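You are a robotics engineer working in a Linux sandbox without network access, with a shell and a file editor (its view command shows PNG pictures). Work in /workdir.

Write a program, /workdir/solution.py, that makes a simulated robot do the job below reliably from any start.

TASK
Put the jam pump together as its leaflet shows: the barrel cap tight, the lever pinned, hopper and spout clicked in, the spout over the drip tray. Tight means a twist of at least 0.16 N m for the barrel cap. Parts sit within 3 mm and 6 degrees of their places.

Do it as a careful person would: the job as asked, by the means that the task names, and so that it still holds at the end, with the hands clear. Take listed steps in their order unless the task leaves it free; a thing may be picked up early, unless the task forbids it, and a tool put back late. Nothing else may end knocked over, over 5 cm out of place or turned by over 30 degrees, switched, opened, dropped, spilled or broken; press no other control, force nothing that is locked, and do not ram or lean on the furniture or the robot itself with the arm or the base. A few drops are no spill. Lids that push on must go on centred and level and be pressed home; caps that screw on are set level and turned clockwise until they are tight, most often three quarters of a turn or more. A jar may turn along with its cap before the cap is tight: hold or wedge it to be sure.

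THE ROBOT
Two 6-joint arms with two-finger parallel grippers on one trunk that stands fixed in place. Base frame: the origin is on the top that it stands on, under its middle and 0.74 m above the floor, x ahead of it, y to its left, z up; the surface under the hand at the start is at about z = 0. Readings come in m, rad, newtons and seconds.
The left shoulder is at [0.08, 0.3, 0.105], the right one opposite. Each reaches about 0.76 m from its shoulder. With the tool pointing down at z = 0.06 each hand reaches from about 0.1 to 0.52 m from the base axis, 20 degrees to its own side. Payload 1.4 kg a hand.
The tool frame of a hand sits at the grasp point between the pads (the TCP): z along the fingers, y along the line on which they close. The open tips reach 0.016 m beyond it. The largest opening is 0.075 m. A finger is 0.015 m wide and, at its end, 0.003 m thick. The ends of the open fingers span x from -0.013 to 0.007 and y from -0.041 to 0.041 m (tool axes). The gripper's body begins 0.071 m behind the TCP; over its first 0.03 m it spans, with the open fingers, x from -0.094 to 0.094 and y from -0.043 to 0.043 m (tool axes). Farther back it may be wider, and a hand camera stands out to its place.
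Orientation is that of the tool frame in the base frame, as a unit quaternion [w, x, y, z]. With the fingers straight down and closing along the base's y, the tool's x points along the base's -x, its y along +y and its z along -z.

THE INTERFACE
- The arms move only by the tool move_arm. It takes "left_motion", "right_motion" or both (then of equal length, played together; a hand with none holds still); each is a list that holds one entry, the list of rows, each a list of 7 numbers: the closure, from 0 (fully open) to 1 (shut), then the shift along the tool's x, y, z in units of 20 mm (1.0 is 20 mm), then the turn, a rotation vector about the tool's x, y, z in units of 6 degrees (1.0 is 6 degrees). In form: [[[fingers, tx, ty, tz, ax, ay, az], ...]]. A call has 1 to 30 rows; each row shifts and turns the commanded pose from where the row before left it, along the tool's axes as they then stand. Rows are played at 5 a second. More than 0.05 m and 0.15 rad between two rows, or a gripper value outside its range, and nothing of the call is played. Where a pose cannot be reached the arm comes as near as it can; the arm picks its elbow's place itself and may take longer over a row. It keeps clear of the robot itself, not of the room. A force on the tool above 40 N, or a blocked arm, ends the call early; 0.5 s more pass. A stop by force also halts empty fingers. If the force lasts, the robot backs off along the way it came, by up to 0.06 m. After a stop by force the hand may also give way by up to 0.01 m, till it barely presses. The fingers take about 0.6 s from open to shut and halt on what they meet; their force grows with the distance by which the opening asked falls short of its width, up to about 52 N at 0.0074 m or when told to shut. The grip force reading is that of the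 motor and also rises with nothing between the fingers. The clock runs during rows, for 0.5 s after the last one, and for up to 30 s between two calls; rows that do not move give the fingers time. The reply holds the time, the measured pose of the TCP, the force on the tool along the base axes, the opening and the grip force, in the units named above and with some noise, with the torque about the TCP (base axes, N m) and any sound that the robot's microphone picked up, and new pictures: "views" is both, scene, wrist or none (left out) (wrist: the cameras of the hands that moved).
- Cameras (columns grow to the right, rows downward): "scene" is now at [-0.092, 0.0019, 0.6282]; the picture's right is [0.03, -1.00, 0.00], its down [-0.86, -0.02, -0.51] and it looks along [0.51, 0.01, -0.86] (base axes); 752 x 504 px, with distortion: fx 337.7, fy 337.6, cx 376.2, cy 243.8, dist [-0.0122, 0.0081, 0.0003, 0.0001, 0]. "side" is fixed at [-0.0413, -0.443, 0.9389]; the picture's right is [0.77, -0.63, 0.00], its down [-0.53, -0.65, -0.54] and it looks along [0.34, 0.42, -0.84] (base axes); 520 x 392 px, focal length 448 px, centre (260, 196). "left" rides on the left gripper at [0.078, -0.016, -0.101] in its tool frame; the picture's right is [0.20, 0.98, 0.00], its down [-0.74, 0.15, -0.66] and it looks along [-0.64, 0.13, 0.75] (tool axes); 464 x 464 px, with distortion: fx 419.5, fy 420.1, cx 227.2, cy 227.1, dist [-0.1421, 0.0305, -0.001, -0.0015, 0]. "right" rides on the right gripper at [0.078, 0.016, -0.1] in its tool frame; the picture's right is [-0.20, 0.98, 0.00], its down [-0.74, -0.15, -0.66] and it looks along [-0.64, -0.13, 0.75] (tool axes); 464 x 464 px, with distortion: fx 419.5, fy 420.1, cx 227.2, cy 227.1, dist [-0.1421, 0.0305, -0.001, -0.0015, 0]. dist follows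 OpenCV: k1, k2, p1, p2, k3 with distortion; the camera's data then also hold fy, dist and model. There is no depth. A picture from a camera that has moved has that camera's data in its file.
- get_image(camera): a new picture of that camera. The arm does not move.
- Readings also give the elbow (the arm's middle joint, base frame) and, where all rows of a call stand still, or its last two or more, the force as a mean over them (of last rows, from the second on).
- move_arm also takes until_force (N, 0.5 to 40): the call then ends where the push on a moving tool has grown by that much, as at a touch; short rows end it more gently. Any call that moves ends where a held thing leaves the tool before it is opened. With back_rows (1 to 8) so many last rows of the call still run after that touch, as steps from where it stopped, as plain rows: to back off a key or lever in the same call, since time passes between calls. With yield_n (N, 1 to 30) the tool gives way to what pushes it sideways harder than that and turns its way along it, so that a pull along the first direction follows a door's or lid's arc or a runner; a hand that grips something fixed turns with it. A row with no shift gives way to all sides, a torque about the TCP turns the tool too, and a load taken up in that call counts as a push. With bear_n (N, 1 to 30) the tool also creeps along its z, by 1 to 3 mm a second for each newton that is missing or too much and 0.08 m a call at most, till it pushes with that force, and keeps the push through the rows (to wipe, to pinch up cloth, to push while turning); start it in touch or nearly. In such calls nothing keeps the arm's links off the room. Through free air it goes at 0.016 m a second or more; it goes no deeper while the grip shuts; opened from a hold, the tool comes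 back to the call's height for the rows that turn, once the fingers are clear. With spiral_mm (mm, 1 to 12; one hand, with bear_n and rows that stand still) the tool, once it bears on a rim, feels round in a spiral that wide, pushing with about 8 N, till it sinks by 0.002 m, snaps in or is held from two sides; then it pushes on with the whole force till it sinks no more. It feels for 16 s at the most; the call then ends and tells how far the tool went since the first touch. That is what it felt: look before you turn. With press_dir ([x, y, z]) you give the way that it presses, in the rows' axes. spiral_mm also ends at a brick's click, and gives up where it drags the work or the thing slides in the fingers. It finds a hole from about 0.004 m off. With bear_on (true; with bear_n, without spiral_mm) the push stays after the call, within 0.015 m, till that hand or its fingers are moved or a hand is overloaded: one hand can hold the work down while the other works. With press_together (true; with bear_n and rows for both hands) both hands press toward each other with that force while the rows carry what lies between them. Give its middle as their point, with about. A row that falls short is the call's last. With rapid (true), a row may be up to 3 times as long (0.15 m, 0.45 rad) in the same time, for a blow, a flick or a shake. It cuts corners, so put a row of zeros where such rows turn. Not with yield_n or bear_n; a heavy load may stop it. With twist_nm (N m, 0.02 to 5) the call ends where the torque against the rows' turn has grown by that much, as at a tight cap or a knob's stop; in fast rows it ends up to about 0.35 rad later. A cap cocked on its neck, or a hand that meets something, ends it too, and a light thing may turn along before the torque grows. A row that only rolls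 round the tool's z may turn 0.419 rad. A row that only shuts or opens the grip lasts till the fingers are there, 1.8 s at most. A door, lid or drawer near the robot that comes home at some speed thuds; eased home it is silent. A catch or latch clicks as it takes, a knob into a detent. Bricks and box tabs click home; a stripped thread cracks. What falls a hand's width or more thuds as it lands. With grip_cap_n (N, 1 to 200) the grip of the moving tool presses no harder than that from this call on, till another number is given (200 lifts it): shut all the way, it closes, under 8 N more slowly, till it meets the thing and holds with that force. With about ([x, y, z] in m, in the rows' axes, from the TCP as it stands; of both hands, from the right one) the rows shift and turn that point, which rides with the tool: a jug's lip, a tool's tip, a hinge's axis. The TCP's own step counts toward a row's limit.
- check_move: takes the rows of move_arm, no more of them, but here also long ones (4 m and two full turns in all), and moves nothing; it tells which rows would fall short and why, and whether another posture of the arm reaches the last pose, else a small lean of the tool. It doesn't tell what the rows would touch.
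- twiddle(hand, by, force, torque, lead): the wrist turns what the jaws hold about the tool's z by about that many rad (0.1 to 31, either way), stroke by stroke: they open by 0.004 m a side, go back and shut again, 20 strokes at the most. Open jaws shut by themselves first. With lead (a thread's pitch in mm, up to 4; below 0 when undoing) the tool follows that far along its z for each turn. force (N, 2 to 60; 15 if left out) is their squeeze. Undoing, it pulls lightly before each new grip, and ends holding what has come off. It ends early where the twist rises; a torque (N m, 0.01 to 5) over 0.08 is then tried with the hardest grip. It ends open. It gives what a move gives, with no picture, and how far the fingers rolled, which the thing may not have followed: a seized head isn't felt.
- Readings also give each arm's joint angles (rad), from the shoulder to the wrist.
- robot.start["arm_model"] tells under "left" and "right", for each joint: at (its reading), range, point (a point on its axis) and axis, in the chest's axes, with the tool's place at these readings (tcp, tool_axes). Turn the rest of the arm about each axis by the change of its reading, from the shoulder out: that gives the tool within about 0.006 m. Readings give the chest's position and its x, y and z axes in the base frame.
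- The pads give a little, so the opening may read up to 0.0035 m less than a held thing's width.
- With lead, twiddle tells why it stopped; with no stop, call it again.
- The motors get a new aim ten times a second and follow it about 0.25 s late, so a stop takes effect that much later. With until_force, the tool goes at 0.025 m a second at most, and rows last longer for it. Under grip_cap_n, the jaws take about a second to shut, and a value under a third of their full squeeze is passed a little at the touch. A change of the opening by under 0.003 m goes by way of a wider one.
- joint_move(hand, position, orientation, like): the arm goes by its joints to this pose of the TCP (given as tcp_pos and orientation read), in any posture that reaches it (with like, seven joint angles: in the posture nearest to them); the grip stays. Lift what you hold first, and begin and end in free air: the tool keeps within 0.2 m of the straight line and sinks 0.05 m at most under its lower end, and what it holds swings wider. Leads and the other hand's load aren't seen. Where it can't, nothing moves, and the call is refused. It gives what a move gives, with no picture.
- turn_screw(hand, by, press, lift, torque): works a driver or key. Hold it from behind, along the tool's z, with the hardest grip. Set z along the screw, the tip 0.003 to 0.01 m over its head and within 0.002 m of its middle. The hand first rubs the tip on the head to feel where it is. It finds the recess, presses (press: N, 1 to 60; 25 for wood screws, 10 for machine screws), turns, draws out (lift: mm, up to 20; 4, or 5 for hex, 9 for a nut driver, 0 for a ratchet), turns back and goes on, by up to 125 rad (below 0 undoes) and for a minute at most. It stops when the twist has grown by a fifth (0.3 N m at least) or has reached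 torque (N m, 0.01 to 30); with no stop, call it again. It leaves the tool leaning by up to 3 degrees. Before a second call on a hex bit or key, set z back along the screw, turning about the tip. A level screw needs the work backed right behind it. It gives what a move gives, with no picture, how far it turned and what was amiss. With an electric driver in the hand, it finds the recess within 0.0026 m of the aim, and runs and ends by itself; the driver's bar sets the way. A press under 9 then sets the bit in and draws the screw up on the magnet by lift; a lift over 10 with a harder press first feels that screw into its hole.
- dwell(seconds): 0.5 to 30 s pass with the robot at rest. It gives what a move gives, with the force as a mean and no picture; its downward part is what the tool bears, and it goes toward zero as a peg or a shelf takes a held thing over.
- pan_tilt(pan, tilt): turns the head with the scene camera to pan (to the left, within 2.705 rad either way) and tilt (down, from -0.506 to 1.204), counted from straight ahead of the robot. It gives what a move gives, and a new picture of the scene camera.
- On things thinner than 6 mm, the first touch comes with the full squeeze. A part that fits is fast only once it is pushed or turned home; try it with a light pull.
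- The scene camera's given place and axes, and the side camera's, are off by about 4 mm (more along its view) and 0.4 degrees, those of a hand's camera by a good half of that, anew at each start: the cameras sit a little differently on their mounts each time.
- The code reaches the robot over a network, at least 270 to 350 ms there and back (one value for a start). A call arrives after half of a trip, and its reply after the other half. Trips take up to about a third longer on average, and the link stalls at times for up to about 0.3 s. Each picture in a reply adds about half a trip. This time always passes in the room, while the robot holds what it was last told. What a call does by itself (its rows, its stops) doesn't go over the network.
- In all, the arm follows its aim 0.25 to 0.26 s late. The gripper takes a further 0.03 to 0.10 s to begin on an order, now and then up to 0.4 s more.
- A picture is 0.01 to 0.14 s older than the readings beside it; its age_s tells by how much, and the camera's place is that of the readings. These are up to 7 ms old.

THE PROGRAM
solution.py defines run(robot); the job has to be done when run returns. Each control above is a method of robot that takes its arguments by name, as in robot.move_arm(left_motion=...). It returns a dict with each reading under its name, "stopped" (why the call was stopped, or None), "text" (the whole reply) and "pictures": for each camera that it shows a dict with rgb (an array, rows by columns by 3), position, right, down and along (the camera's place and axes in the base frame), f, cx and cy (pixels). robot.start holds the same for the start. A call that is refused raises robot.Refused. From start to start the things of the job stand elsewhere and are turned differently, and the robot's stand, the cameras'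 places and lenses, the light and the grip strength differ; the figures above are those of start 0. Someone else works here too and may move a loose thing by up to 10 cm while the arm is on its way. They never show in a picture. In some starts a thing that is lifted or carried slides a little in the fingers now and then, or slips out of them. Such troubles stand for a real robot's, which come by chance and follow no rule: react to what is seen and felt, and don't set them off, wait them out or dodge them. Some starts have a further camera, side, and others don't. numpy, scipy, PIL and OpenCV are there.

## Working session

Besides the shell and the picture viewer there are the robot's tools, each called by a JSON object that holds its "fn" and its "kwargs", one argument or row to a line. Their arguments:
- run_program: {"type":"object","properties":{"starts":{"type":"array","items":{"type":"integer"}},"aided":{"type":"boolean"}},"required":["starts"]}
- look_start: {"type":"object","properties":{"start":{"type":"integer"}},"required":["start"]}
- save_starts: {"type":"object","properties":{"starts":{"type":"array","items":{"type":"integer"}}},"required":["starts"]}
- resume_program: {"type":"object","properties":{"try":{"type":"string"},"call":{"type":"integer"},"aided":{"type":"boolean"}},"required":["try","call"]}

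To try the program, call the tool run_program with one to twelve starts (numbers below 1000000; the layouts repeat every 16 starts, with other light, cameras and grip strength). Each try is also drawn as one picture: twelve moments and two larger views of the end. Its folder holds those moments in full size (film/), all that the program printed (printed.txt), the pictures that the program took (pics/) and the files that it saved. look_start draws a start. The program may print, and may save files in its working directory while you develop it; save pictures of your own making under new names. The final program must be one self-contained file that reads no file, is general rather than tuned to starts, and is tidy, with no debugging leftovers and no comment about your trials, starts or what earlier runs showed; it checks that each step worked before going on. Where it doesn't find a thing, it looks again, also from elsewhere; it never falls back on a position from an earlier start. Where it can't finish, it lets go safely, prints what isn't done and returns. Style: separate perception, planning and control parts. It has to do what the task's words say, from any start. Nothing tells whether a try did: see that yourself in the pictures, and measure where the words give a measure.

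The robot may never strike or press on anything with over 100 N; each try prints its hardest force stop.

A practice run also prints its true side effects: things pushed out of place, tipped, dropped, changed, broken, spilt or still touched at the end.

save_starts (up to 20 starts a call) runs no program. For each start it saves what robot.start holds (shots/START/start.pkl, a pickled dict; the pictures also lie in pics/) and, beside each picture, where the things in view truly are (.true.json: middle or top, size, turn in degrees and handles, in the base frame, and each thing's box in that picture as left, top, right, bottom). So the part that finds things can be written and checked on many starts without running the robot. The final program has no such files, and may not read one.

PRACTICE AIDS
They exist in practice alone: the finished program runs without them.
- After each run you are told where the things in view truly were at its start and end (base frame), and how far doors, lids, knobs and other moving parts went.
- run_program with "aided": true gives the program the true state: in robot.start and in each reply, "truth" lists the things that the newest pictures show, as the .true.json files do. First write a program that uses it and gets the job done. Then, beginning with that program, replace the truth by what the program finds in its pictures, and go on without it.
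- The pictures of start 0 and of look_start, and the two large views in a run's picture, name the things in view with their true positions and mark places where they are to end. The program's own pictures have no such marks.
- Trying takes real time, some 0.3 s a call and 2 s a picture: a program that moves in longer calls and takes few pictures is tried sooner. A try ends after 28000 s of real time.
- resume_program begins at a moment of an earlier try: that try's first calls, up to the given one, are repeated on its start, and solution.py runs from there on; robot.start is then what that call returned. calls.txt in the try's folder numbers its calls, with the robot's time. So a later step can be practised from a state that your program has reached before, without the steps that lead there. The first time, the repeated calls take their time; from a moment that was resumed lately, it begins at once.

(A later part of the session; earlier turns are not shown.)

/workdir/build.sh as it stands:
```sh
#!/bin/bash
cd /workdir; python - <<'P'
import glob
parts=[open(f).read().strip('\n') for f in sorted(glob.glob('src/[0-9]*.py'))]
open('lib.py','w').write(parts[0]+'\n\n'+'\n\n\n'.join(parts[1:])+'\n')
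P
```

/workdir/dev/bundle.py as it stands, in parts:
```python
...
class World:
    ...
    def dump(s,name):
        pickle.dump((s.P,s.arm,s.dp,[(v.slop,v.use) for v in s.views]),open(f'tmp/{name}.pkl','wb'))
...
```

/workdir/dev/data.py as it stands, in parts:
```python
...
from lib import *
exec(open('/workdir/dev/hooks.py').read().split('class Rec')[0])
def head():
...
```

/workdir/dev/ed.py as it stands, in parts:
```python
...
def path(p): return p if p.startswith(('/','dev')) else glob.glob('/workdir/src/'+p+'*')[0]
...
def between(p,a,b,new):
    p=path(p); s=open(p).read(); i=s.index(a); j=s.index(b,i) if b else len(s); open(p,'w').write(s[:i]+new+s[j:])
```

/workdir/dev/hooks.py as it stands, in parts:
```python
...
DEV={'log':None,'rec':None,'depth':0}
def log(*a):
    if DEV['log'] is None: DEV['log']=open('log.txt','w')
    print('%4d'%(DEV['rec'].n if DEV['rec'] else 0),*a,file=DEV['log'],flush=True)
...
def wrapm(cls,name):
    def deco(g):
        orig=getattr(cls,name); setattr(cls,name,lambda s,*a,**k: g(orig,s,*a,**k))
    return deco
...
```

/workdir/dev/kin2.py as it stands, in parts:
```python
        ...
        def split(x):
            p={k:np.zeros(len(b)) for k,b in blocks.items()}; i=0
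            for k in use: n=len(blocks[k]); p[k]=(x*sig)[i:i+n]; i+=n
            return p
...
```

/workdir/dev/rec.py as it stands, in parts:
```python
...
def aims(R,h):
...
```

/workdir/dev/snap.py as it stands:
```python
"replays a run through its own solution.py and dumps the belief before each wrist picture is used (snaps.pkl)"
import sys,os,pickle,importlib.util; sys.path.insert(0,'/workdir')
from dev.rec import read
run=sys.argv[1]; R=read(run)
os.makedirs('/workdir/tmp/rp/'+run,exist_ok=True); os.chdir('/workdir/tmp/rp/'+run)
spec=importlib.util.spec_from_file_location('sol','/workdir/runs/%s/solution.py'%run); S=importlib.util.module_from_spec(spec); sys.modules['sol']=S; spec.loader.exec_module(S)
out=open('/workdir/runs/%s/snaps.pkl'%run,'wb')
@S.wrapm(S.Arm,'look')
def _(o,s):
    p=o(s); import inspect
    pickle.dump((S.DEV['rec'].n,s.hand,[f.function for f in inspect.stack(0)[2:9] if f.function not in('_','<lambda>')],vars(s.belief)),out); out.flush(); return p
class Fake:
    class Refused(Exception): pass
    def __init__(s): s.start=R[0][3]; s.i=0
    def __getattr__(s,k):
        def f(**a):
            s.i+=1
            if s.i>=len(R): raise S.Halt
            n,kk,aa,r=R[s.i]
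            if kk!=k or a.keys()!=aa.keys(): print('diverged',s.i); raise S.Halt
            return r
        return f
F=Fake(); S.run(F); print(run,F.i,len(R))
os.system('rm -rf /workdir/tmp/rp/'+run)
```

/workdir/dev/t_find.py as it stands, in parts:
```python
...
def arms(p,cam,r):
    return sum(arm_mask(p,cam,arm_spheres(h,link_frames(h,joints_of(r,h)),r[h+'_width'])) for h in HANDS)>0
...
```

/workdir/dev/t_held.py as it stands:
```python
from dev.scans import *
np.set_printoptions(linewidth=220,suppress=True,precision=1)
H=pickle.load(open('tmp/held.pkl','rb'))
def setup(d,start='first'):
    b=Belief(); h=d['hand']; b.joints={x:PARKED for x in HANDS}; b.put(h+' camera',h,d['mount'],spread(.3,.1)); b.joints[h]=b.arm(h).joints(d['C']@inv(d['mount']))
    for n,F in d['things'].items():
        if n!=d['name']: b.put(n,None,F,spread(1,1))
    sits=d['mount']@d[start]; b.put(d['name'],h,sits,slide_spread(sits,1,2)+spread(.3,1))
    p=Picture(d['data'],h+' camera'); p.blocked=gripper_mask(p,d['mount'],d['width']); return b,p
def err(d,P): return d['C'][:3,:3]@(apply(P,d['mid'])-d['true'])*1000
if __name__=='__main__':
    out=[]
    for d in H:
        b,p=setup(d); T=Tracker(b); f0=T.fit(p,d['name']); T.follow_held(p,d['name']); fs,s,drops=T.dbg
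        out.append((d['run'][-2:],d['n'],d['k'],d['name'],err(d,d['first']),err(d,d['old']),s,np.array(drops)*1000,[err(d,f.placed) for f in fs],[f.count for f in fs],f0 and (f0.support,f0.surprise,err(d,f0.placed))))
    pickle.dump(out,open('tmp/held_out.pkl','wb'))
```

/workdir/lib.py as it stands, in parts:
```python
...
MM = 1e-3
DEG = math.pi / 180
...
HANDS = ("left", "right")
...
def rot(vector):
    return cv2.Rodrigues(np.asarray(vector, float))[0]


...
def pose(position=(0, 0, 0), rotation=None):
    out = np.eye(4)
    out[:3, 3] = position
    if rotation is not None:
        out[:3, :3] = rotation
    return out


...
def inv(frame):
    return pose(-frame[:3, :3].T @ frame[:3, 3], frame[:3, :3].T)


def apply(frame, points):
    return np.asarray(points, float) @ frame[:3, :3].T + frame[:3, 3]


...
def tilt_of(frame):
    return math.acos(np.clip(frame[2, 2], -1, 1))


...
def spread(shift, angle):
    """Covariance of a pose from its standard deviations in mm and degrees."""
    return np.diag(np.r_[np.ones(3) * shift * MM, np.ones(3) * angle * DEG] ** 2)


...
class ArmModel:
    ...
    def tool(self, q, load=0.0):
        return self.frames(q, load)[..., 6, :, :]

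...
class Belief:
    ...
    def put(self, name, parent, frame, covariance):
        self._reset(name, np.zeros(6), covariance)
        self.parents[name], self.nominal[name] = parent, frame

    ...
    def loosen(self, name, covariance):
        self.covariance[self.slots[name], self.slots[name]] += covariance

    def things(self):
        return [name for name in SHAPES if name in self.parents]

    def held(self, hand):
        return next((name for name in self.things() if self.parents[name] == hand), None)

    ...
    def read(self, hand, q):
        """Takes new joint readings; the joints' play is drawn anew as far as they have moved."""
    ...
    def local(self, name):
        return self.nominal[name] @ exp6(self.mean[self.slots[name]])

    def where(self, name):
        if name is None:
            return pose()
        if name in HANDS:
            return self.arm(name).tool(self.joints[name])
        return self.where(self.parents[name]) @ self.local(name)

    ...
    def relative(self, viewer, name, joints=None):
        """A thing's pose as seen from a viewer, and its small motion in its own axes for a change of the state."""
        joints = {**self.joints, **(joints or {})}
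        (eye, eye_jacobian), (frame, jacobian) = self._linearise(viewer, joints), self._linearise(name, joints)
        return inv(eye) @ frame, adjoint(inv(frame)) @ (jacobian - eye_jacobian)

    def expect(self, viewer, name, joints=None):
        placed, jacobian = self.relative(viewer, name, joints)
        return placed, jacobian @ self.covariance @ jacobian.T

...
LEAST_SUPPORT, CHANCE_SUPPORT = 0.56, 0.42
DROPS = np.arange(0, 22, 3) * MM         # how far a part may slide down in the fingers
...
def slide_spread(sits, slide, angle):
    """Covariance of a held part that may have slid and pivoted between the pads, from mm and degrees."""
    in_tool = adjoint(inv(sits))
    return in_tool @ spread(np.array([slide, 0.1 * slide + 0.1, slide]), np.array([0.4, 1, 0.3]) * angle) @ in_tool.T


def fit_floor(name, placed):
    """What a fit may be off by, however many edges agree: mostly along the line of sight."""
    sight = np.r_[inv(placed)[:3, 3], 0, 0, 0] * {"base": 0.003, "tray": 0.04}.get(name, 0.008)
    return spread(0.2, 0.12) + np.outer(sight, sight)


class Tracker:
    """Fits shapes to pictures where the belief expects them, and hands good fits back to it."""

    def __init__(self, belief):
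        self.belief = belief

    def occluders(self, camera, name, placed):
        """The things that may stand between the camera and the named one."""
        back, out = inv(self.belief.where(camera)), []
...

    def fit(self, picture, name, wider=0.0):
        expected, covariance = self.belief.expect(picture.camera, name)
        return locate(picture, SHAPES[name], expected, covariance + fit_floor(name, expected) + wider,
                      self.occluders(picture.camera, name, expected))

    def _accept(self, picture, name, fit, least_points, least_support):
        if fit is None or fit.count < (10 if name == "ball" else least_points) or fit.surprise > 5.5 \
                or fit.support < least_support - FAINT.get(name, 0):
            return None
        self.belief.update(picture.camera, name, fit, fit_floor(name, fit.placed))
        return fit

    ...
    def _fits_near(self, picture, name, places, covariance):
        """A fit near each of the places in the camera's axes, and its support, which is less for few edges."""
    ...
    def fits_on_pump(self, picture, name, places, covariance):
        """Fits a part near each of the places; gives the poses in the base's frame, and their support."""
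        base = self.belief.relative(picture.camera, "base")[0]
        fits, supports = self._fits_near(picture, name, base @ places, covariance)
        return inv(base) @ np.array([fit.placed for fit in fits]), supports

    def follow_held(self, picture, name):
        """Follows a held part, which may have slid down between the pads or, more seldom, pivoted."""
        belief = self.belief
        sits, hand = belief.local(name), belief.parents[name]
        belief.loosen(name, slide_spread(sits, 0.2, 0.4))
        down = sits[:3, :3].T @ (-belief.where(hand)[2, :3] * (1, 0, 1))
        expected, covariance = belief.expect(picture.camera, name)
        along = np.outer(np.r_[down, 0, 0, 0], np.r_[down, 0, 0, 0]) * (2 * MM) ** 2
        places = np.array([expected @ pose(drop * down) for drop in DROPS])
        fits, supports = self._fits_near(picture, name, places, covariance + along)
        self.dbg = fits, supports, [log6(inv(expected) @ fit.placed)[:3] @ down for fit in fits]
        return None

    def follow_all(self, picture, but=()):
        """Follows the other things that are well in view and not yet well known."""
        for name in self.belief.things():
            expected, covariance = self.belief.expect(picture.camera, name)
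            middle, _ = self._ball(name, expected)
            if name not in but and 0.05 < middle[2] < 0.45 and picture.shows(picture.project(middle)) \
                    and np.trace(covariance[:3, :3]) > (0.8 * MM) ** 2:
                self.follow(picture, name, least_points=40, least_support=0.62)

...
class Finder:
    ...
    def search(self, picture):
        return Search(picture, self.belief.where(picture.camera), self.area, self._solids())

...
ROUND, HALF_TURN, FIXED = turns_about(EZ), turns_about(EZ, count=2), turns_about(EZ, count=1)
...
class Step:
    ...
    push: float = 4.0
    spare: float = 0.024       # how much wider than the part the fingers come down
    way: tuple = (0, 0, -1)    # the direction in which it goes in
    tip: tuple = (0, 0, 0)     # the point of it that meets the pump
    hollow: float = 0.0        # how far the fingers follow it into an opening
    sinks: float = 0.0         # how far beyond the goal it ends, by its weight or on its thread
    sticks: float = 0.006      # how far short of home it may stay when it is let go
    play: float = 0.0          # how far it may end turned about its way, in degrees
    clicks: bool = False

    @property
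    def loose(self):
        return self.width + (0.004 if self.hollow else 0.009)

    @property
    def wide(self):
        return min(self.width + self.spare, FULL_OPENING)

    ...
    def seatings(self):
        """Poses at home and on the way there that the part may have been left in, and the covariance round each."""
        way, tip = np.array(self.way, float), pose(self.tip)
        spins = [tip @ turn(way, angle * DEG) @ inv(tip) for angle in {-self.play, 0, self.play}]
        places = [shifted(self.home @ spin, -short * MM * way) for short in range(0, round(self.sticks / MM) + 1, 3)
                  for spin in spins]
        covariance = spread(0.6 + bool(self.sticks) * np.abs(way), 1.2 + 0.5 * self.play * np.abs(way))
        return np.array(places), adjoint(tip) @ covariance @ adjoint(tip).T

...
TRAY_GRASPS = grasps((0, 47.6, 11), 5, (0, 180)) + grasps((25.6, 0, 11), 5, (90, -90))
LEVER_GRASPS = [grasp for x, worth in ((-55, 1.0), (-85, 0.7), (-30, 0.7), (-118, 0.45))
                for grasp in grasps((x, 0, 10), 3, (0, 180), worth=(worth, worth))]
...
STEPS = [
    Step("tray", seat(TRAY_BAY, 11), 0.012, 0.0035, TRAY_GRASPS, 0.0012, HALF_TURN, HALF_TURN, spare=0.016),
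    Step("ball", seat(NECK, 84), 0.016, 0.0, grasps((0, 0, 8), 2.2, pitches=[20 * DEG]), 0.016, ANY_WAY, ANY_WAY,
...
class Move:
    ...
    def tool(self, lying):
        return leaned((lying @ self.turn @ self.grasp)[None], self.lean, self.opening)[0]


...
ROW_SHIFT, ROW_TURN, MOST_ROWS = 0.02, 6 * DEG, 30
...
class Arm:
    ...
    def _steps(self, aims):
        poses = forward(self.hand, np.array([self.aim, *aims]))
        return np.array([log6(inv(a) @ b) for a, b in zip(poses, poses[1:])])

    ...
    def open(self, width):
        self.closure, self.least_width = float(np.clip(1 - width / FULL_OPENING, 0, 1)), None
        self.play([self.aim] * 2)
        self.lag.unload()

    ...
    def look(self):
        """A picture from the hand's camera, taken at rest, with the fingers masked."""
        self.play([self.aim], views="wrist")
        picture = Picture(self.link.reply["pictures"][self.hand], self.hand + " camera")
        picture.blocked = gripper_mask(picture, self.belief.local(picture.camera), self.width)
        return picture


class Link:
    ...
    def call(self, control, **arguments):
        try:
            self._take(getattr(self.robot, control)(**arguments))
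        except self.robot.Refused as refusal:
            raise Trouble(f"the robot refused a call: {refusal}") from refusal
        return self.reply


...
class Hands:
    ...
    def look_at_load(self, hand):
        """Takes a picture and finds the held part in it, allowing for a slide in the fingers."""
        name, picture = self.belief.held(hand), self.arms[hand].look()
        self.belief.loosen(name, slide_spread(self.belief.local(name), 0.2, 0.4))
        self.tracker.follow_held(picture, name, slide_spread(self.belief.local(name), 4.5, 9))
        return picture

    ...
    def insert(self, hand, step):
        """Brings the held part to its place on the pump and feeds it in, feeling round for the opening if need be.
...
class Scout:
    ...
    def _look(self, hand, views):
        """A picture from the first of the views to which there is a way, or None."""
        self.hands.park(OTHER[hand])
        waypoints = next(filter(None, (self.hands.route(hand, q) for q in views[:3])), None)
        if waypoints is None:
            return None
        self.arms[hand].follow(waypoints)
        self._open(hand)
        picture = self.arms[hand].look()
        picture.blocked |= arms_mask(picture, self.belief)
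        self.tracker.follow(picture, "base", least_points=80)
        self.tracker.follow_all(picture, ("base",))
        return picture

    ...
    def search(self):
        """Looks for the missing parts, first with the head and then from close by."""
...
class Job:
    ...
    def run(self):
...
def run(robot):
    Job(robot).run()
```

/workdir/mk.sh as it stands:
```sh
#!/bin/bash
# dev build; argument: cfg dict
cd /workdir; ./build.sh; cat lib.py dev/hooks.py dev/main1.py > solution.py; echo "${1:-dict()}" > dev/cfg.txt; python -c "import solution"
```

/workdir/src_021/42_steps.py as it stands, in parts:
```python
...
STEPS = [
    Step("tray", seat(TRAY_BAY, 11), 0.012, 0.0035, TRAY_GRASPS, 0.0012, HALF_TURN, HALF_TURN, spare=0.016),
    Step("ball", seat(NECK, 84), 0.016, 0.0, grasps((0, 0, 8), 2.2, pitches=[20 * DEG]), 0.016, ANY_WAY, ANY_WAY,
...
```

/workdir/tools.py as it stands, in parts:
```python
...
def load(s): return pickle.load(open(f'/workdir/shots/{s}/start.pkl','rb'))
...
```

```bash
cd /workdir && cat > tmp/e.py <<'EOF'
import sys; sys.path.insert(0,'/workdir')
from dev.ed import *
between('34_','''    def follow_held(''','''    def follow_all(''','''    def _follow_drop(self, picture, name):
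        """Moves a held part down between the pads if the picture clearly shows it there."""
        belief = self.belief
        down = belief.local(name)[:3, :3].T @ (-belief.where(belief.parents[name])[2, :3] * (1, 0, 1))
        along = np.pad(np.outer(down, down), (0, 3)) * (2 * MM) ** 2
        expected, covariance = belief.expect(picture.camera, name)
        places = [expected @ pose(drop * down) for drop in DROPS]
        _, supports = self._fits_near(picture, name, places, covariance + along)
        if supports.max() > max(supports[0] + 0.07, LEAST_SUPPORT):
            belief.nudge(name, DROPS[supports.argmax()] * down, along)

    def follow_held(self, picture, name, was_pushed):
        """Follows a held part; it may have slid down by itself and, once pushed, have given way in any direction."""
        self.belief.loosen(name, slide_spread(self.belief.local(name), 0.2, 0.4))
        self._follow_drop(picture, name)
        fit = self.fit(picture, name)
        if was_pushed and fit and fit.count >= 30 and (fit.support < 0.68 or fit.surprise > 3):
            slide = slide_spread(self.belief.local(name), 3, 7)
            slid = self.fit(picture, name, slide)
            if slid.support > max(fit.support + (0.07 if fit.surprise < 4 else -0.02), 0.58):
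                self.belief.loosen(name, slide)
                fit = slid
        return self._accept(picture, name, fit, 25, LEAST_SUPPORT)

''')
sub('32_','''    def things(self):''','''    def nudge(self, name, offset, covariance):
        """Shifts a thing along its own axes, by an offset that is known only so well."""
        self.nominal[name] = self.nominal[name] @ pose(offset)
        self.loosen(name, covariance)

    def things(self):''')
sub('34_','base @ places, covariance)','base @ places, covariance)')
EOF
python tmp/e.py; ./build.sh; python - <<'EOF'
s=open('/workdir/dev/t_held.py').read()
s=s[:s.index("if __name__")]+'''if __name__=='__main__':
    out=[]; piv=int(sys.argv[1])
    for d in H:
        b,p=setup(d); T=Tracker(b); n=d['name']
        if d['k']: b.put(n,d['hand'],*carry)
        f=T.follow_held(p,n,piv); carry=b.local(n),b.covariance[b.slots[n],b.slots[n]].copy(); P=b.relative(p.camera,n)[0]
        tl=lambda P: tilt_of(d['C']@P)/DEG
        out.append((d['run'][-2:],d['n'],d['k'],n,err(d,d['first']),err(d,d['old']),err(d,P),bool(f),tl(d['old']),tl(P),d['tilt']))
    pickle.dump(out,open('tmp/held_out%d.pkl'%piv,'wb'))
'''
open('/workdir/dev/t_held.py','w').write(s)
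EOF
(OMP_NUM_THREADS=1 OPENBLAS_NUM_THREADS=1 python -m dev.t_held 0 & OMP_NUM_THREADS=1 OPENBLAS_NUM_THREADS=1 python -m dev.t_held 1; wait); cat > tmp/v.py <<'EOF'
import pickle,numpy as np
np.set_printoptions(linewidth=220,suppress=True,precision=1)
A,B=(pickle.load(open('tmp/held_out%d.pkl'%k,'rb')) for k in(0,1))
last=[i for i in range(len(A)) if i+1==len(A) or A[i+1][2]==0]
for name in 'tray cage piston cap lever pin spout hopper lid'.split():
    I=[i for i in last if A[i][3]==name]
    print(name,len(I),*[(t,np.percentile([np.linalg.norm(X[i][c]) for i in I],[50,90,100])) for t,X,c in(('first',A,4),('old',A,5),('drop',A,6),('piv',B,6))])
for i in last:
    if max(np.linalg.norm(A[i][6]),np.linalg.norm(B[i][6]),np.linalg.norm(A[i][5]))>3.8: print(*A[i][:4],'first',A[i][4],'old',A[i][5],'drop',A[i][6],'piv',B[i][6],A[i][7],'tilt %.0f %.0f %.0f'%(A[i][8],A[i][9],B[i][9]),A[i][10])
EOF
python tmp/v.py | sed 's/array//g'
```

```text
tray 29 ('first', ([1.9, 4.9, 6.7])) ('old', ([1.9, 5.1, 9.7])) ('drop', ([1.7, 3. , 5.8])) ('piv', ([1.7, 3. , 5.8]))
cage 32 ('first', ([2.2, 4.6, 7.9])) ('old', ([2. , 3. , 8.2])) ('drop', ([2.1, 3.1, 4.7])) ('piv', ([2.1, 3.1, 4.7]))
piston 27 ('first', ([ 2.3, 15.1, 22.6])) ('old', ([1.1, 3. , 9.9])) ('drop', ([ 1.3,  2.3, 18. ])) ('piv', ([1.3, 2.3, 4.5]))
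cap 26 ('first', ([ 2.3, 50.7, 53.9])) ('old', ([1.4, 2. , 2.8])) ('drop', ([ 1.6, 49.8, 54.9])) ('piv', ([ 1.6, 49.8, 54.9]))
lever 43 ('first', ([ 3.1,  5.3, 10. ])) ('old', ([2.1, 3.6, 5.6])) ('drop', ([2.6, 4.1, 9. ])) ('piv', ([ 2.6,  4.1, 14.5]))
pin 30 ('first', ([2.2, 3.8, 4.8])) ('old', ([2.2, 3.2, 8.9])) ('drop', ([2.3, 3.3, 4.2])) ('piv', ([2.3, 3.3, 4.2]))
spout 39 ('first', ([2.2, 3.4, 4.6])) ('old', ([1.8, 3.1, 4.1])) ('drop', ([1.7, 3.1, 3.2])) ('piv', ([1.8, 2.9, 3.3]))
hopper 28 ('first', ([ 2.2,  3.4, 15.3])) ('old', ([ 1.5,  2.7, 15.3])) ('drop', ([1.5, 2.6, 4.6])) ('piv', ([1.5, 2.5, 4.6]))
lid 27 ('first', ([ 2.1,  3.6, 11.7])) ('old', ([1.2, 1.7, 1.9])) ('drop', ([1.2, 1.7, 1.9])) ('piv', ([1.2, 1.7, 1.9]))
48 324 4 cap first [ 2.5  6.6 51.3] old [ 1.8  0.8 -0.9] drop [ 2.7  7.  52. ] piv [ 2.7  7.  52. ] False tilt 0 1 1 0
49 175 0 piston first [ 1.1 -0.9 17.9] old [-1.7 -2.4  9.4] drop [ 1.  -1.2  1.8] piv [ 1.  -1.2  1.8] True tilt 11 1 1 1
49 382 3 cap first [ 3.4 -2.5 48.3] old [ 2.  -0.7  0.3] drop [ 3.7 -2.8 47.2] piv [ 3.7 -2.8 47.2] False tilt 0 1 1 0
49 443 3 lever first [ 5.4 -0.1 -0.3] old [ 3.6 -0.4  0.6] drop [ 4.6 -0.4  0.3] piv [ 4.6 -0.4  0.3] True tilt 1 1 1 2
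49 547 3 spout first [ 3.1 -1.5 -1.5] old [ 3.4  2.2 -0.9] drop [ 3.1 -0.3 -0.6] piv [ 2.   2.3 -1.2] True tilt 0 1 3 1
52 78 2 tray first [-0.2 -1.2  1.5] old [ 4.3 -1.  -1.7] drop [ 1.2 -1.   0.2] piv [ 1.2 -1.   0.2] True tilt 0 0 0 1
52 380 3 cap first [ 3.1  6.7 53. ] old [ 1.3  0.1 -0.4] drop [ 3.5  7.2 50.5] piv [ 3.5  7.2 50.5] False tilt 1 5 5 0
52 408 3 lever first [3.2 0.5 0.3] old [ 2.   1.2 -2.5] drop [ 2.3 -0.3  0.2] piv [ -4.7  -3.7 -13.3] True tilt 7 2 15 3
52 497 2 pin first [ 1.2 -0.9 -0.9] old [ 3.9  3.2 -7.3] drop [ 1.5 -0.1 -0. ] piv [ 1.5 -0.1 -0. ] True tilt 10 20 20 107
53 76 2 tray first [-1.1 -0.3  1. ] old [ 5.1 -1.  -1.7] drop [ 0.7 -0.2  1. ] piv [ 0.7 -0.2  1. ] True tilt 0 0 0 1
53 330 3 cap first [ 4.3 -7.7 53.1] old [ 1.  -0.4 -0.3] drop [ 4.4 -6.9 54.3] piv [ 4.4 -6.9 54.3] False tilt 1 0 0 0
55 197 3 piston first [10.7 -5.9 19. ] old [-0.9  3.   0.5] drop [15.2 -9.5  1.9] piv [-0.6  2.8 -3.4] False tilt 10 20 3 9
55 395 3 cap first [ 0.2  1.1 43.6] old [ 1.6 -0.3 -0.2] drop [ 0.6  1.1 46.4] piv [ 0.6  1.1 46.4] False tilt 1 1 1 0
57 199 0 cage first [ 1.5 -0.7 -4. ] old [ 1.5 -0.7 -4. ] drop [ 1.5 -0.7 -4. ] piv [ 1.5 -0.7 -4. ] False tilt 6 6 6 5
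57 425 4 cap first [ -5.1 -14.3  36.7] old [ 1.8 -0.1 -0.1] drop [ -4.5 -13.5  36.8] piv [ -4.5 -13.5  36.8] False tilt 0 1 1 0
57 457 3 lever first [ 4.6  0.1 -0.8] old [2.6 0.7 1.2] drop [3.8 0.6 1. ] piv [3.8 0.6 1. ] True tilt 0 1 1 1
57 512 3 pin first [ 1.5 -4.5 -0. ] old [ 2.  -1.7  0. ] drop [ 1.6 -3.7  0.5] piv [ 1.6 -3.7  0.5] True tilt 30 32 32 90
59 638 3 cap first [  3.3 -20.1  45.3] old [1.6 0.8 0.1] drop [  3.5 -19.6  44.3] piv [  3.5 -19.6  44.3] False tilt 0 1 1 0
59 818 2 spout first [ 2.3 -0.4  0. ] old [ 1.9  3.5 -0.7] drop [ 2.3 -1.  -0. ] piv [ 2.2  1.3 -0.4] True tilt 0 1 1 1
62 246 0 cage first [1.7 1.6 7.5] old [-0.3 -0.5  8.2] drop [ 1.7  1.7 -1.5] piv [ 1.7  1.7 -1.5] False tilt 4 8 8 0
62 486 4 cap first [-3.2 -7.1 48. ] old [1.5 0.2 0.1] drop [-2.8 -7.8 47.5] piv [-2.8 -7.8 47.5] False tilt 0 1 1 0
62 512 3 lever first [4.5 0.3 5.1] old [ 2.5 -1.1  2.1] drop [ 3.9 -0.9  1.9] piv [ 3.9 -0.9  1.9] True tilt 2 1 1 3
70 358 2 lever first [ 4.1  0.2 -2.5] old [3.1 0.2 0. ] drop [ 4.   0.3 -0.4] piv [ 4.   0.3 -0.4] True tilt 0 0 0 0
70 484 2 hopper first [ 1.2  2.  -1.6] old [ 1.5  4.  -1.5] drop [ 3.2  3.2 -0.1] piv [ 3.2  3.2 -0.1] True tilt 0 1 1 2
72 352 1 lever first [-2.4  1.8  9.6] old [-2.4  0.5  3.4] drop [-1.9  1.9  8.7] piv [-2.   0.5  3.1] False tilt 6 1 6 8
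76 68 2 tray first [ 1.3 -0.4  5.3] old [ 0.8 -0.1  4.9] drop [ 0.7  0.4 -0.8] piv [ 0.7  0.4 -0.8] True tilt 0 1 1 1
76 197 0 cage first [-4.   2.3 -1.1] old [-4.   2.3 -1.1] drop [-4.   2.3 -1.1] piv [-4.   2.3 -1.1] False tilt 2 2 2 0
79 74 3 tray first [-1.  -0.6  0.7] old [ 4.1 -0.2 -2.1] drop [-0.5 -1.   0.7] piv [-0.5 -1.   0.7] True tilt 0 1 1 2
79 386 1 lever first [-4.3  2.5  6.1] old [-3.1  2.2  4.1] drop [-3.5  2.5  5.6] piv [-3.5  2.5  5.6] True tilt 1 1 1 1
79 418 2 lever first [ 5.1  0.6 -1.4] old [2.9 0.8 0.6] drop [4.1 0.7 0. ] piv [4.1 0.7 0. ] True tilt 0 0 0 1
79 598 3 hopper first [-0.4 -0.2 15.3] old [-0.4 -0.2 15.3] drop [1.4 0.6 0.3] piv [1.4 0.6 0.3] True tilt 1 1 1 1
85 93 3 tray first [-0.9 -0.5 -0.6] old [-7.4  0.3 -6.2] drop [ 0.1 -0.8 -0. ] piv [ 0.1 -0.8 -0. ] True tilt 0 24 24 22
88 80 3 tray first [ 0.1 -3.2  5.6] old [ 0.2  0.6 -5.8] drop [-0.6 -1.2 -5.6] piv [-0.6 -1.2 -5.6] True tilt 0 8 8 7
88 481 2 pin first [ 0.5 -2.9 -1.2] old [ 0.4 -1.  -1.1] drop [ 0.9 -2.7 -3.1] piv [ 0.9 -2.7 -3.1] True tilt 20 20 20 89
```

```bash
cd /workdir && cat > tmp/e.py <<'EOF'
import sys; sys.path.insert(0,'/workdir')
from dev.ed import *
between('34_','''    def follow_held(''','''    def follow_all(''','''    def follow_held(self, picture, name):
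        """Follows a held part; it is taken to have slid only where the picture speaks against its staying put."""
        self.belief.loosen(name, slide_spread(self.belief.local(name), 0.2, 0.4))
        self._follow_drop(picture, name)
        fit = self.fit(picture, name)
        if fit and fit.count >= 30 and (fit.support < 0.68 or fit.surprise > 3):
            slide = slide_spread(self.belief.local(name), 3, 7)
            slid = self.fit(picture, name, slide)
            if slid.support > max(fit.support + (0.07 if fit.surprise < 4 else -0.02), 0.58):
                self.belief.loosen(name, slide)
                fit = slid
        return self._accept(picture, name, fit, 25, LEAST_SUPPORT)

''')
between('34_','def fit_floor(','class Tracker','')
sub('34_','''    def fit(self, picture, name, wider=0.0):''','''    def _floor(self, name, placed):
        """What a fit may be off by, however many edges agree: mostly in depth, most of all for the tray in a hand."""
        share = 0.003 if name == "base" else 0.04 if name == "tray" and self.belief.parents[name] in HANDS else 0.008
        sight = share * np.r_[inv(placed)[:3, 3], 0, 0, 0]
        return spread(0.2, 0.12) + np.outer(sight, sight)

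    def fit(self, picture, name, wider=0.0):''')
p=path('34_'); s=open(p).read().replace('fit_floor(','self._floor('); open(p,'w').write(s)
between('60_','''        name, picture = self.belief.held(hand), self.arms[hand].look()''','''        return picture

    def push''','''        picture = self.arms[hand].look()
        self.tracker.follow_held(picture, self.belief.held(hand))
''')
sub('42_','''    clicks: bool = False
''','''    perches: tuple = ()        # poses, from its home, in which it may rest on a rim instead
    clicks: bool = False
''')
sub('42_','''                  for spin in spins]
''','''                  for spin in spins] + [self.home @ perch for perch in self.perches]
''')
sub('42_','''LEVER_GRASPS = [''','''TRAY_PERCHES = [pose(np.array([3.5 * x, 2.7 * y, 3.0]) * MM, rot(np.array([3.6 * y, -6.9 * x, 0]) * DEG))
                for x, y in ((1, 0), (-1, 0), (0, 1), (0, -1))]
LEVER_GRASPS = [''')
sub('42_','''0.0012, HALF_TURN, HALF_TURN, spare=0.016),''','''0.0012, HALF_TURN, HALF_TURN, spare=0.016,
         perches=TRAY_PERCHES),''')
EOF
python tmp/e.py; ./build.sh; grep -n fit_floor src/*.py dev/hooks.py; cat dev/t_seat.py; cat dev/t_seat2.py
```

```text
from dev.snaps import *
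out=[]; order=[s.name for s in STEPS]
for run in runs(sys.argv[2])[int(sys.argv[1])::2]:
    for n,h,stack,b0,pic,T in snaps(run):
        if 'base' not in b0.parents or b0.held(h) or b0.held(OTHER[h]) or 'inspect' not in stack: continue
        p=pic(); p.blocked|=arms_mask(p,b0)
        if not Tracker(b0).follow(p,'base',least_points=80): continue
        B=flat_pose(*T['base']['centre'][:2],T['base']['yaw']*DEG+np.pi/2)
        offs={s.name:(apply(inv(B),T[s.name]['centre'])-middle(s.name,s.home))*1000 for s in STEPS if s.name in T}
        top=max([k for k,s in enumerate(order) if s in offs and np.linalg.norm(offs[s])<25],default=-1)
        for k,st in enumerate(STEPS):
            name=st.name
            if name=='ball' or name not in offs or k not in (top,top+1): continue
            b=copy.deepcopy(b0); S=Scout.__new__(Scout); S.belief=b; S.tracker=Tracker(b); S.finder=Finder(b,S.tracker); S.finder.area=b.where('base')[:2,3]+WORK_AREA
            b.put(name,'base',st.home,spread(1,1)); m=S._seating(p,st,1.0); eye=b.where(p.camera)[:3,3]
            out.append((name,run[-2:],n,offs[name],m,S._slant(st,eye),np.linalg.norm(eye-centre_of(b,name)) if 0 else np.linalg.norm(b.relative(p.camera,name)[0][:3,3]),(middle(name,b.local(name))-middle(name,st.home))*1000))
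pickle.dump(out,open('/workdir/tmp/seat_%s.pkl'%sys.argv[1],'wb'))
import pickle,numpy as np
np.set_printoptions(linewidth=200,suppress=True,precision=1)
R=[r for k in(0,1) for r in pickle.load(open(f'/workdir/tmp/seat_{k}.pkl','rb'))]; print(len(R))
f=lambda r:'-' if r[4] is None else '%d'%round(r[4]*100) if r[5]<=.9 else '.'
for name in 'tray cage piston cap lever pin spout hopper lid'.split():
    rows=[r for r in R if r[0]==name and r[6]<.32]; d=lambda r:np.linalg.norm(r[3]-(np.array([-1,0,0]) if name=='lever' else 0))
    print(name,'home:',' '.join(f(r) for r in rows if d(r)<2.1),'\n    absent:',' '.join(f(r) for r in rows if d(r)>25))
    for r in rows:
        if 2.1<=d(r)<=25: print('    ',r[1],r[2],r[3],f(r),r[7])
```

```bash
cd /workdir && sed -i 's/if s.i>=len(R): raise S.Halt/if s.i>=min(len(R),int(os.environ.get("UPTO",9999))): raise S.Halt/' dev/snap.py && export OMP_NUM_THREADS=1 OPENBLAS_NUM_THREADS=1 && (for s in 80 84 87 89 92; do UPTO=130 python dev/snap.py 021_start$s; done & for s in 85 81 88 91 94; do UPTO=$([ $s = 85 -o $s = 81 ] && echo 270 || echo 110) python dev/snap.py 021_start$s; done; wait); sed -i "s/if name=='ball' or name not in offs/if name=='ball' or name not in os.environ.get('P',name) or name not in offs/" dev/t_seat.py; (P=tray python -m dev.t_seat 0 '0[12][19]_start[4-9]*' & P=tray python -m dev.t_seat 1 '0[12][19]_start[4-9]*'; wait) 2>&1 | tail -5; python dev/t_seat2.py | head -20
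```

```text
021_start80 130 634
021_start84 130 598
Trying again: the tray is not home.
Trying again: the tray is not where it was.
021_start85 270 870
021_start87 130 667
021_start89 130 617
Trying again: the tray slipped out of the right hand.
021_start81 270 645
021_start92 130 586
021_start88 110 670
021_start91 110 617
021_start94 110 567
36
tray home: 8 2 16 17 26 16 27 21 18 29 18 1 8 18 . 24 15 22 
    absent: . . -14 . - - . - -
     52 93 [-2.7 -0.1  2.7] -17 [-3.3  0.2  3.4]
     52 95 [-2.7 -0.1  2.7] . [-0.3  0.2  0.1]
     52 98 [-2.7 -0.1  2.7] . [-3.1 -0.1  2.6]
     84 78 [-2.7 -0.1  3.8] -12 [-2.3  0.6  2.6]
     81 97 [-13.9 -11.    6.7] - [0. 0. 0.]
     81 100 [-13.9 -11.    6.7] - [0. 0. 0.]
     81 103 [-13.9 -11.    6.7] - [0. 0. 0.]
     85 209 [1.3 1.4 3.8] -28 [1.9 0.5 3.1]
cage home:  
    absent: 
piston home:  
    absent: 
cap home:  
    absent: 
lever home:  
    absent: 
pin home:  
```

```bash
cd /workdir && sed -i 's/Step("tray", seat(TRAY_BAY, 11), 0.012, 0.0035,/Step("tray", seat(TRAY_BAY, 11), 0.012, 0.003,/' src/42_steps.py && ./mk.sh && for f in runs/01[4-9]_*/log.txt runs/02*/log.txt; do grep -A3 "slipped" $f | grep -h "slipped\|LOSE" | cut -c1-170 | sed "s|^|$(echo $f | cut -c6-16) |"; done; grep -h "LOSE" runs/019_*/log.txt runs/02*/log.txt | wc -l
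```

```text
019_start48  470 TROUBLE the spout slipped out of the right hand
019_start48  470   LOSE spout {'name': 'filling spout', 'centre': [0.104, 0.19, 0.01], 'size': [0.022, 0.073, 0.041], 'yaw': -47.0, 'tilt': 83, 'foot_top_z': [-0.011, 0.03]}
019_start49  176 TROUBLE the piston slipped out of the right hand
019_start49  176   LOSE piston {'name': 'pump piston', 'centre': [0.418, -0.074, 0.012], 'size': [0.026, 0.026, 0.08], 'yaw': -86.0, 'tilt': 93, 'foot_top_z': [-0.008, 0.032]}
019_start62  138 TROUBLE the cage slipped out of the left hand
019_start62  138   LOSE cage {'name': 'valve cage', 'centre': [0.535, 0.262, 0.012], 'size': [0.035, 0.035, 0.03], 'yaw': 142.0, 'tilt': 117, 'foot_top_z': [-0.015, 0.038]}
021_start81   54 TROUBLE the tray slipped out of the right hand
021_start81   55   LOSE tray {'name': 'drip tray', 'centre': [0.242, 0.047, 0.026], 'size': [0.096, 0.052, 0.017], 'yaw': 96.0, 'tilt': 0, 'foot_top_z': [0.017, 0.034]}
021_start91  355 TROUBLE the lever slipped out of the right hand
021_start91  356   LOSE lever {'name': 'pump lever', 'centre': [0.354, -0.42, 0.009], 'size': [0.018, 0.163, 0.018], 'yaw': -26.0, 'tilt': 0, 'foot_top_z': [0.0, 0.018]}
32
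```

```bash
cd /workdir && cat >> dev/hooks.py <<'EOF'
# ---- injected drops (cfg drops={start:[names]})
import random
@wrapm(Arm,'follow')
def _(o,s,way):
    n=s.belief.held(s.hand); st=int(re.search(r'start(\d+)',os.getcwd())[1]) if 'start' in os.getcwd() else -1
    todo=DEV.setdefault('drops',list(DEV.get('cfg',{}).get('drops',{}).get(st,())))
    if n in todo and s.grips: todo.remove(n); DEV['drop']=random.Random(st*100+len(n)+len(todo)).randint(3,13)
    try: return o(s,way)
    finally:
        if DEV.pop('drop',None) is not None: todo.append(n)
@wrapm(Arm,'move')
def _(o,s,aims):
    k=DEV.get('drop')
    if k is None: return o(s,aims)
    if k>=len(aims): DEV['drop']=max(k-len(aims),2) if len(aims)<k-2 else None; k=DEV['drop'] if DEV['drop'] is not None else None
    if DEV['drop'] is not None and k is not None and k<len(aims) and False: pass
    return o(s,aims)
EOF
python - <<'EOF'
s=open('/workdir/dev/hooks.py').read()
s=s[:s.index("@wrapm(Arm,'move')")]+'''@wrapm(Arm,'play')
def _(o,s,aims,**k):
    left=DEV.get('drop')
    if left is None: return o(s,aims,**k)
    if left>len(aims): DEV['drop']-=len(aims); return o(s,aims,**k)
    DEV.pop('drop'); part=(list(aims)+[aims[-1]]*3)[:left+2]; steps=s._steps(part)/np.repeat([ROW_SHIFT,ROW_TURN],3); c=float(np.clip(1-(s.width+.012)/.075,0,1))
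    rows=[[1.0 if i<left-1 else c,*map(float,x)] for i,x in enumerate(steps)]+[[c]+[0.]*6]*2+[[1.0]+[0.]*6]*4
    s.link.call('move_arm',**{s.hand+'_motion':[rows]}); s.aim=part[-1].copy(); log('  INJECTED DROP',s.belief.held(s.hand),'at',s.tool[:3,3]*1000,'over base',apply(inv(s.belief.where('base')),s.tool[:3,3])*1000)
    return o(s,[s.aim])
'''
open('/workdir/dev/hooks.py','w').write(s)
EOF
python - <<'EOF'
import subprocess
D={96:['cage','lever','hopper'],97:['tray','cap','spout'],98:['ball','pin','lid'],99:['piston','spout','lid'],100:['cap','hopper','lid'],101:['tray','lever','spout'],
102:['ball','cap','hopper'],103:['cage','pin','spout'],105:['piston','lever','lid'],106:['pin','spout','hopper'],108:['cap','lid','hopper'],109:['ball','lever','spout']}
subprocess.run(['./mk.sh',repr(dict(drops=D,most=1500))])
EOF
cat dev/cfg.txt; rm -rf src_021; cp -r src src_022; rm tmp/held.pkl; free -m
```

```text
{'drops': {96: ['cage', 'lever', 'hopper'], 97: ['tray', 'cap', 'spout'], 98: ['ball', 'pin', 'lid'], 99: ['piston', 'spout', 'lid'], 100: ['cap', 'hopper', 'lid'], 101: ['tray', 'lever', 'spout'], 102: ['ball', 'cap', 'hopper'], 103: ['cage', 'pin', 'spout'], 105: ['piston', 'lever', 'lid'], 106: ['pin', 'spout', 'hopper'], 108: ['cap', 'lid', 'hopper'], 109: ['ball', 'lever', 'spout']}, 'most': 1500}
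               total        used        free      shared  buff/cache   available
Mem:            3984         371        2132          13        1722        3613
Swap:              0           0           0
```

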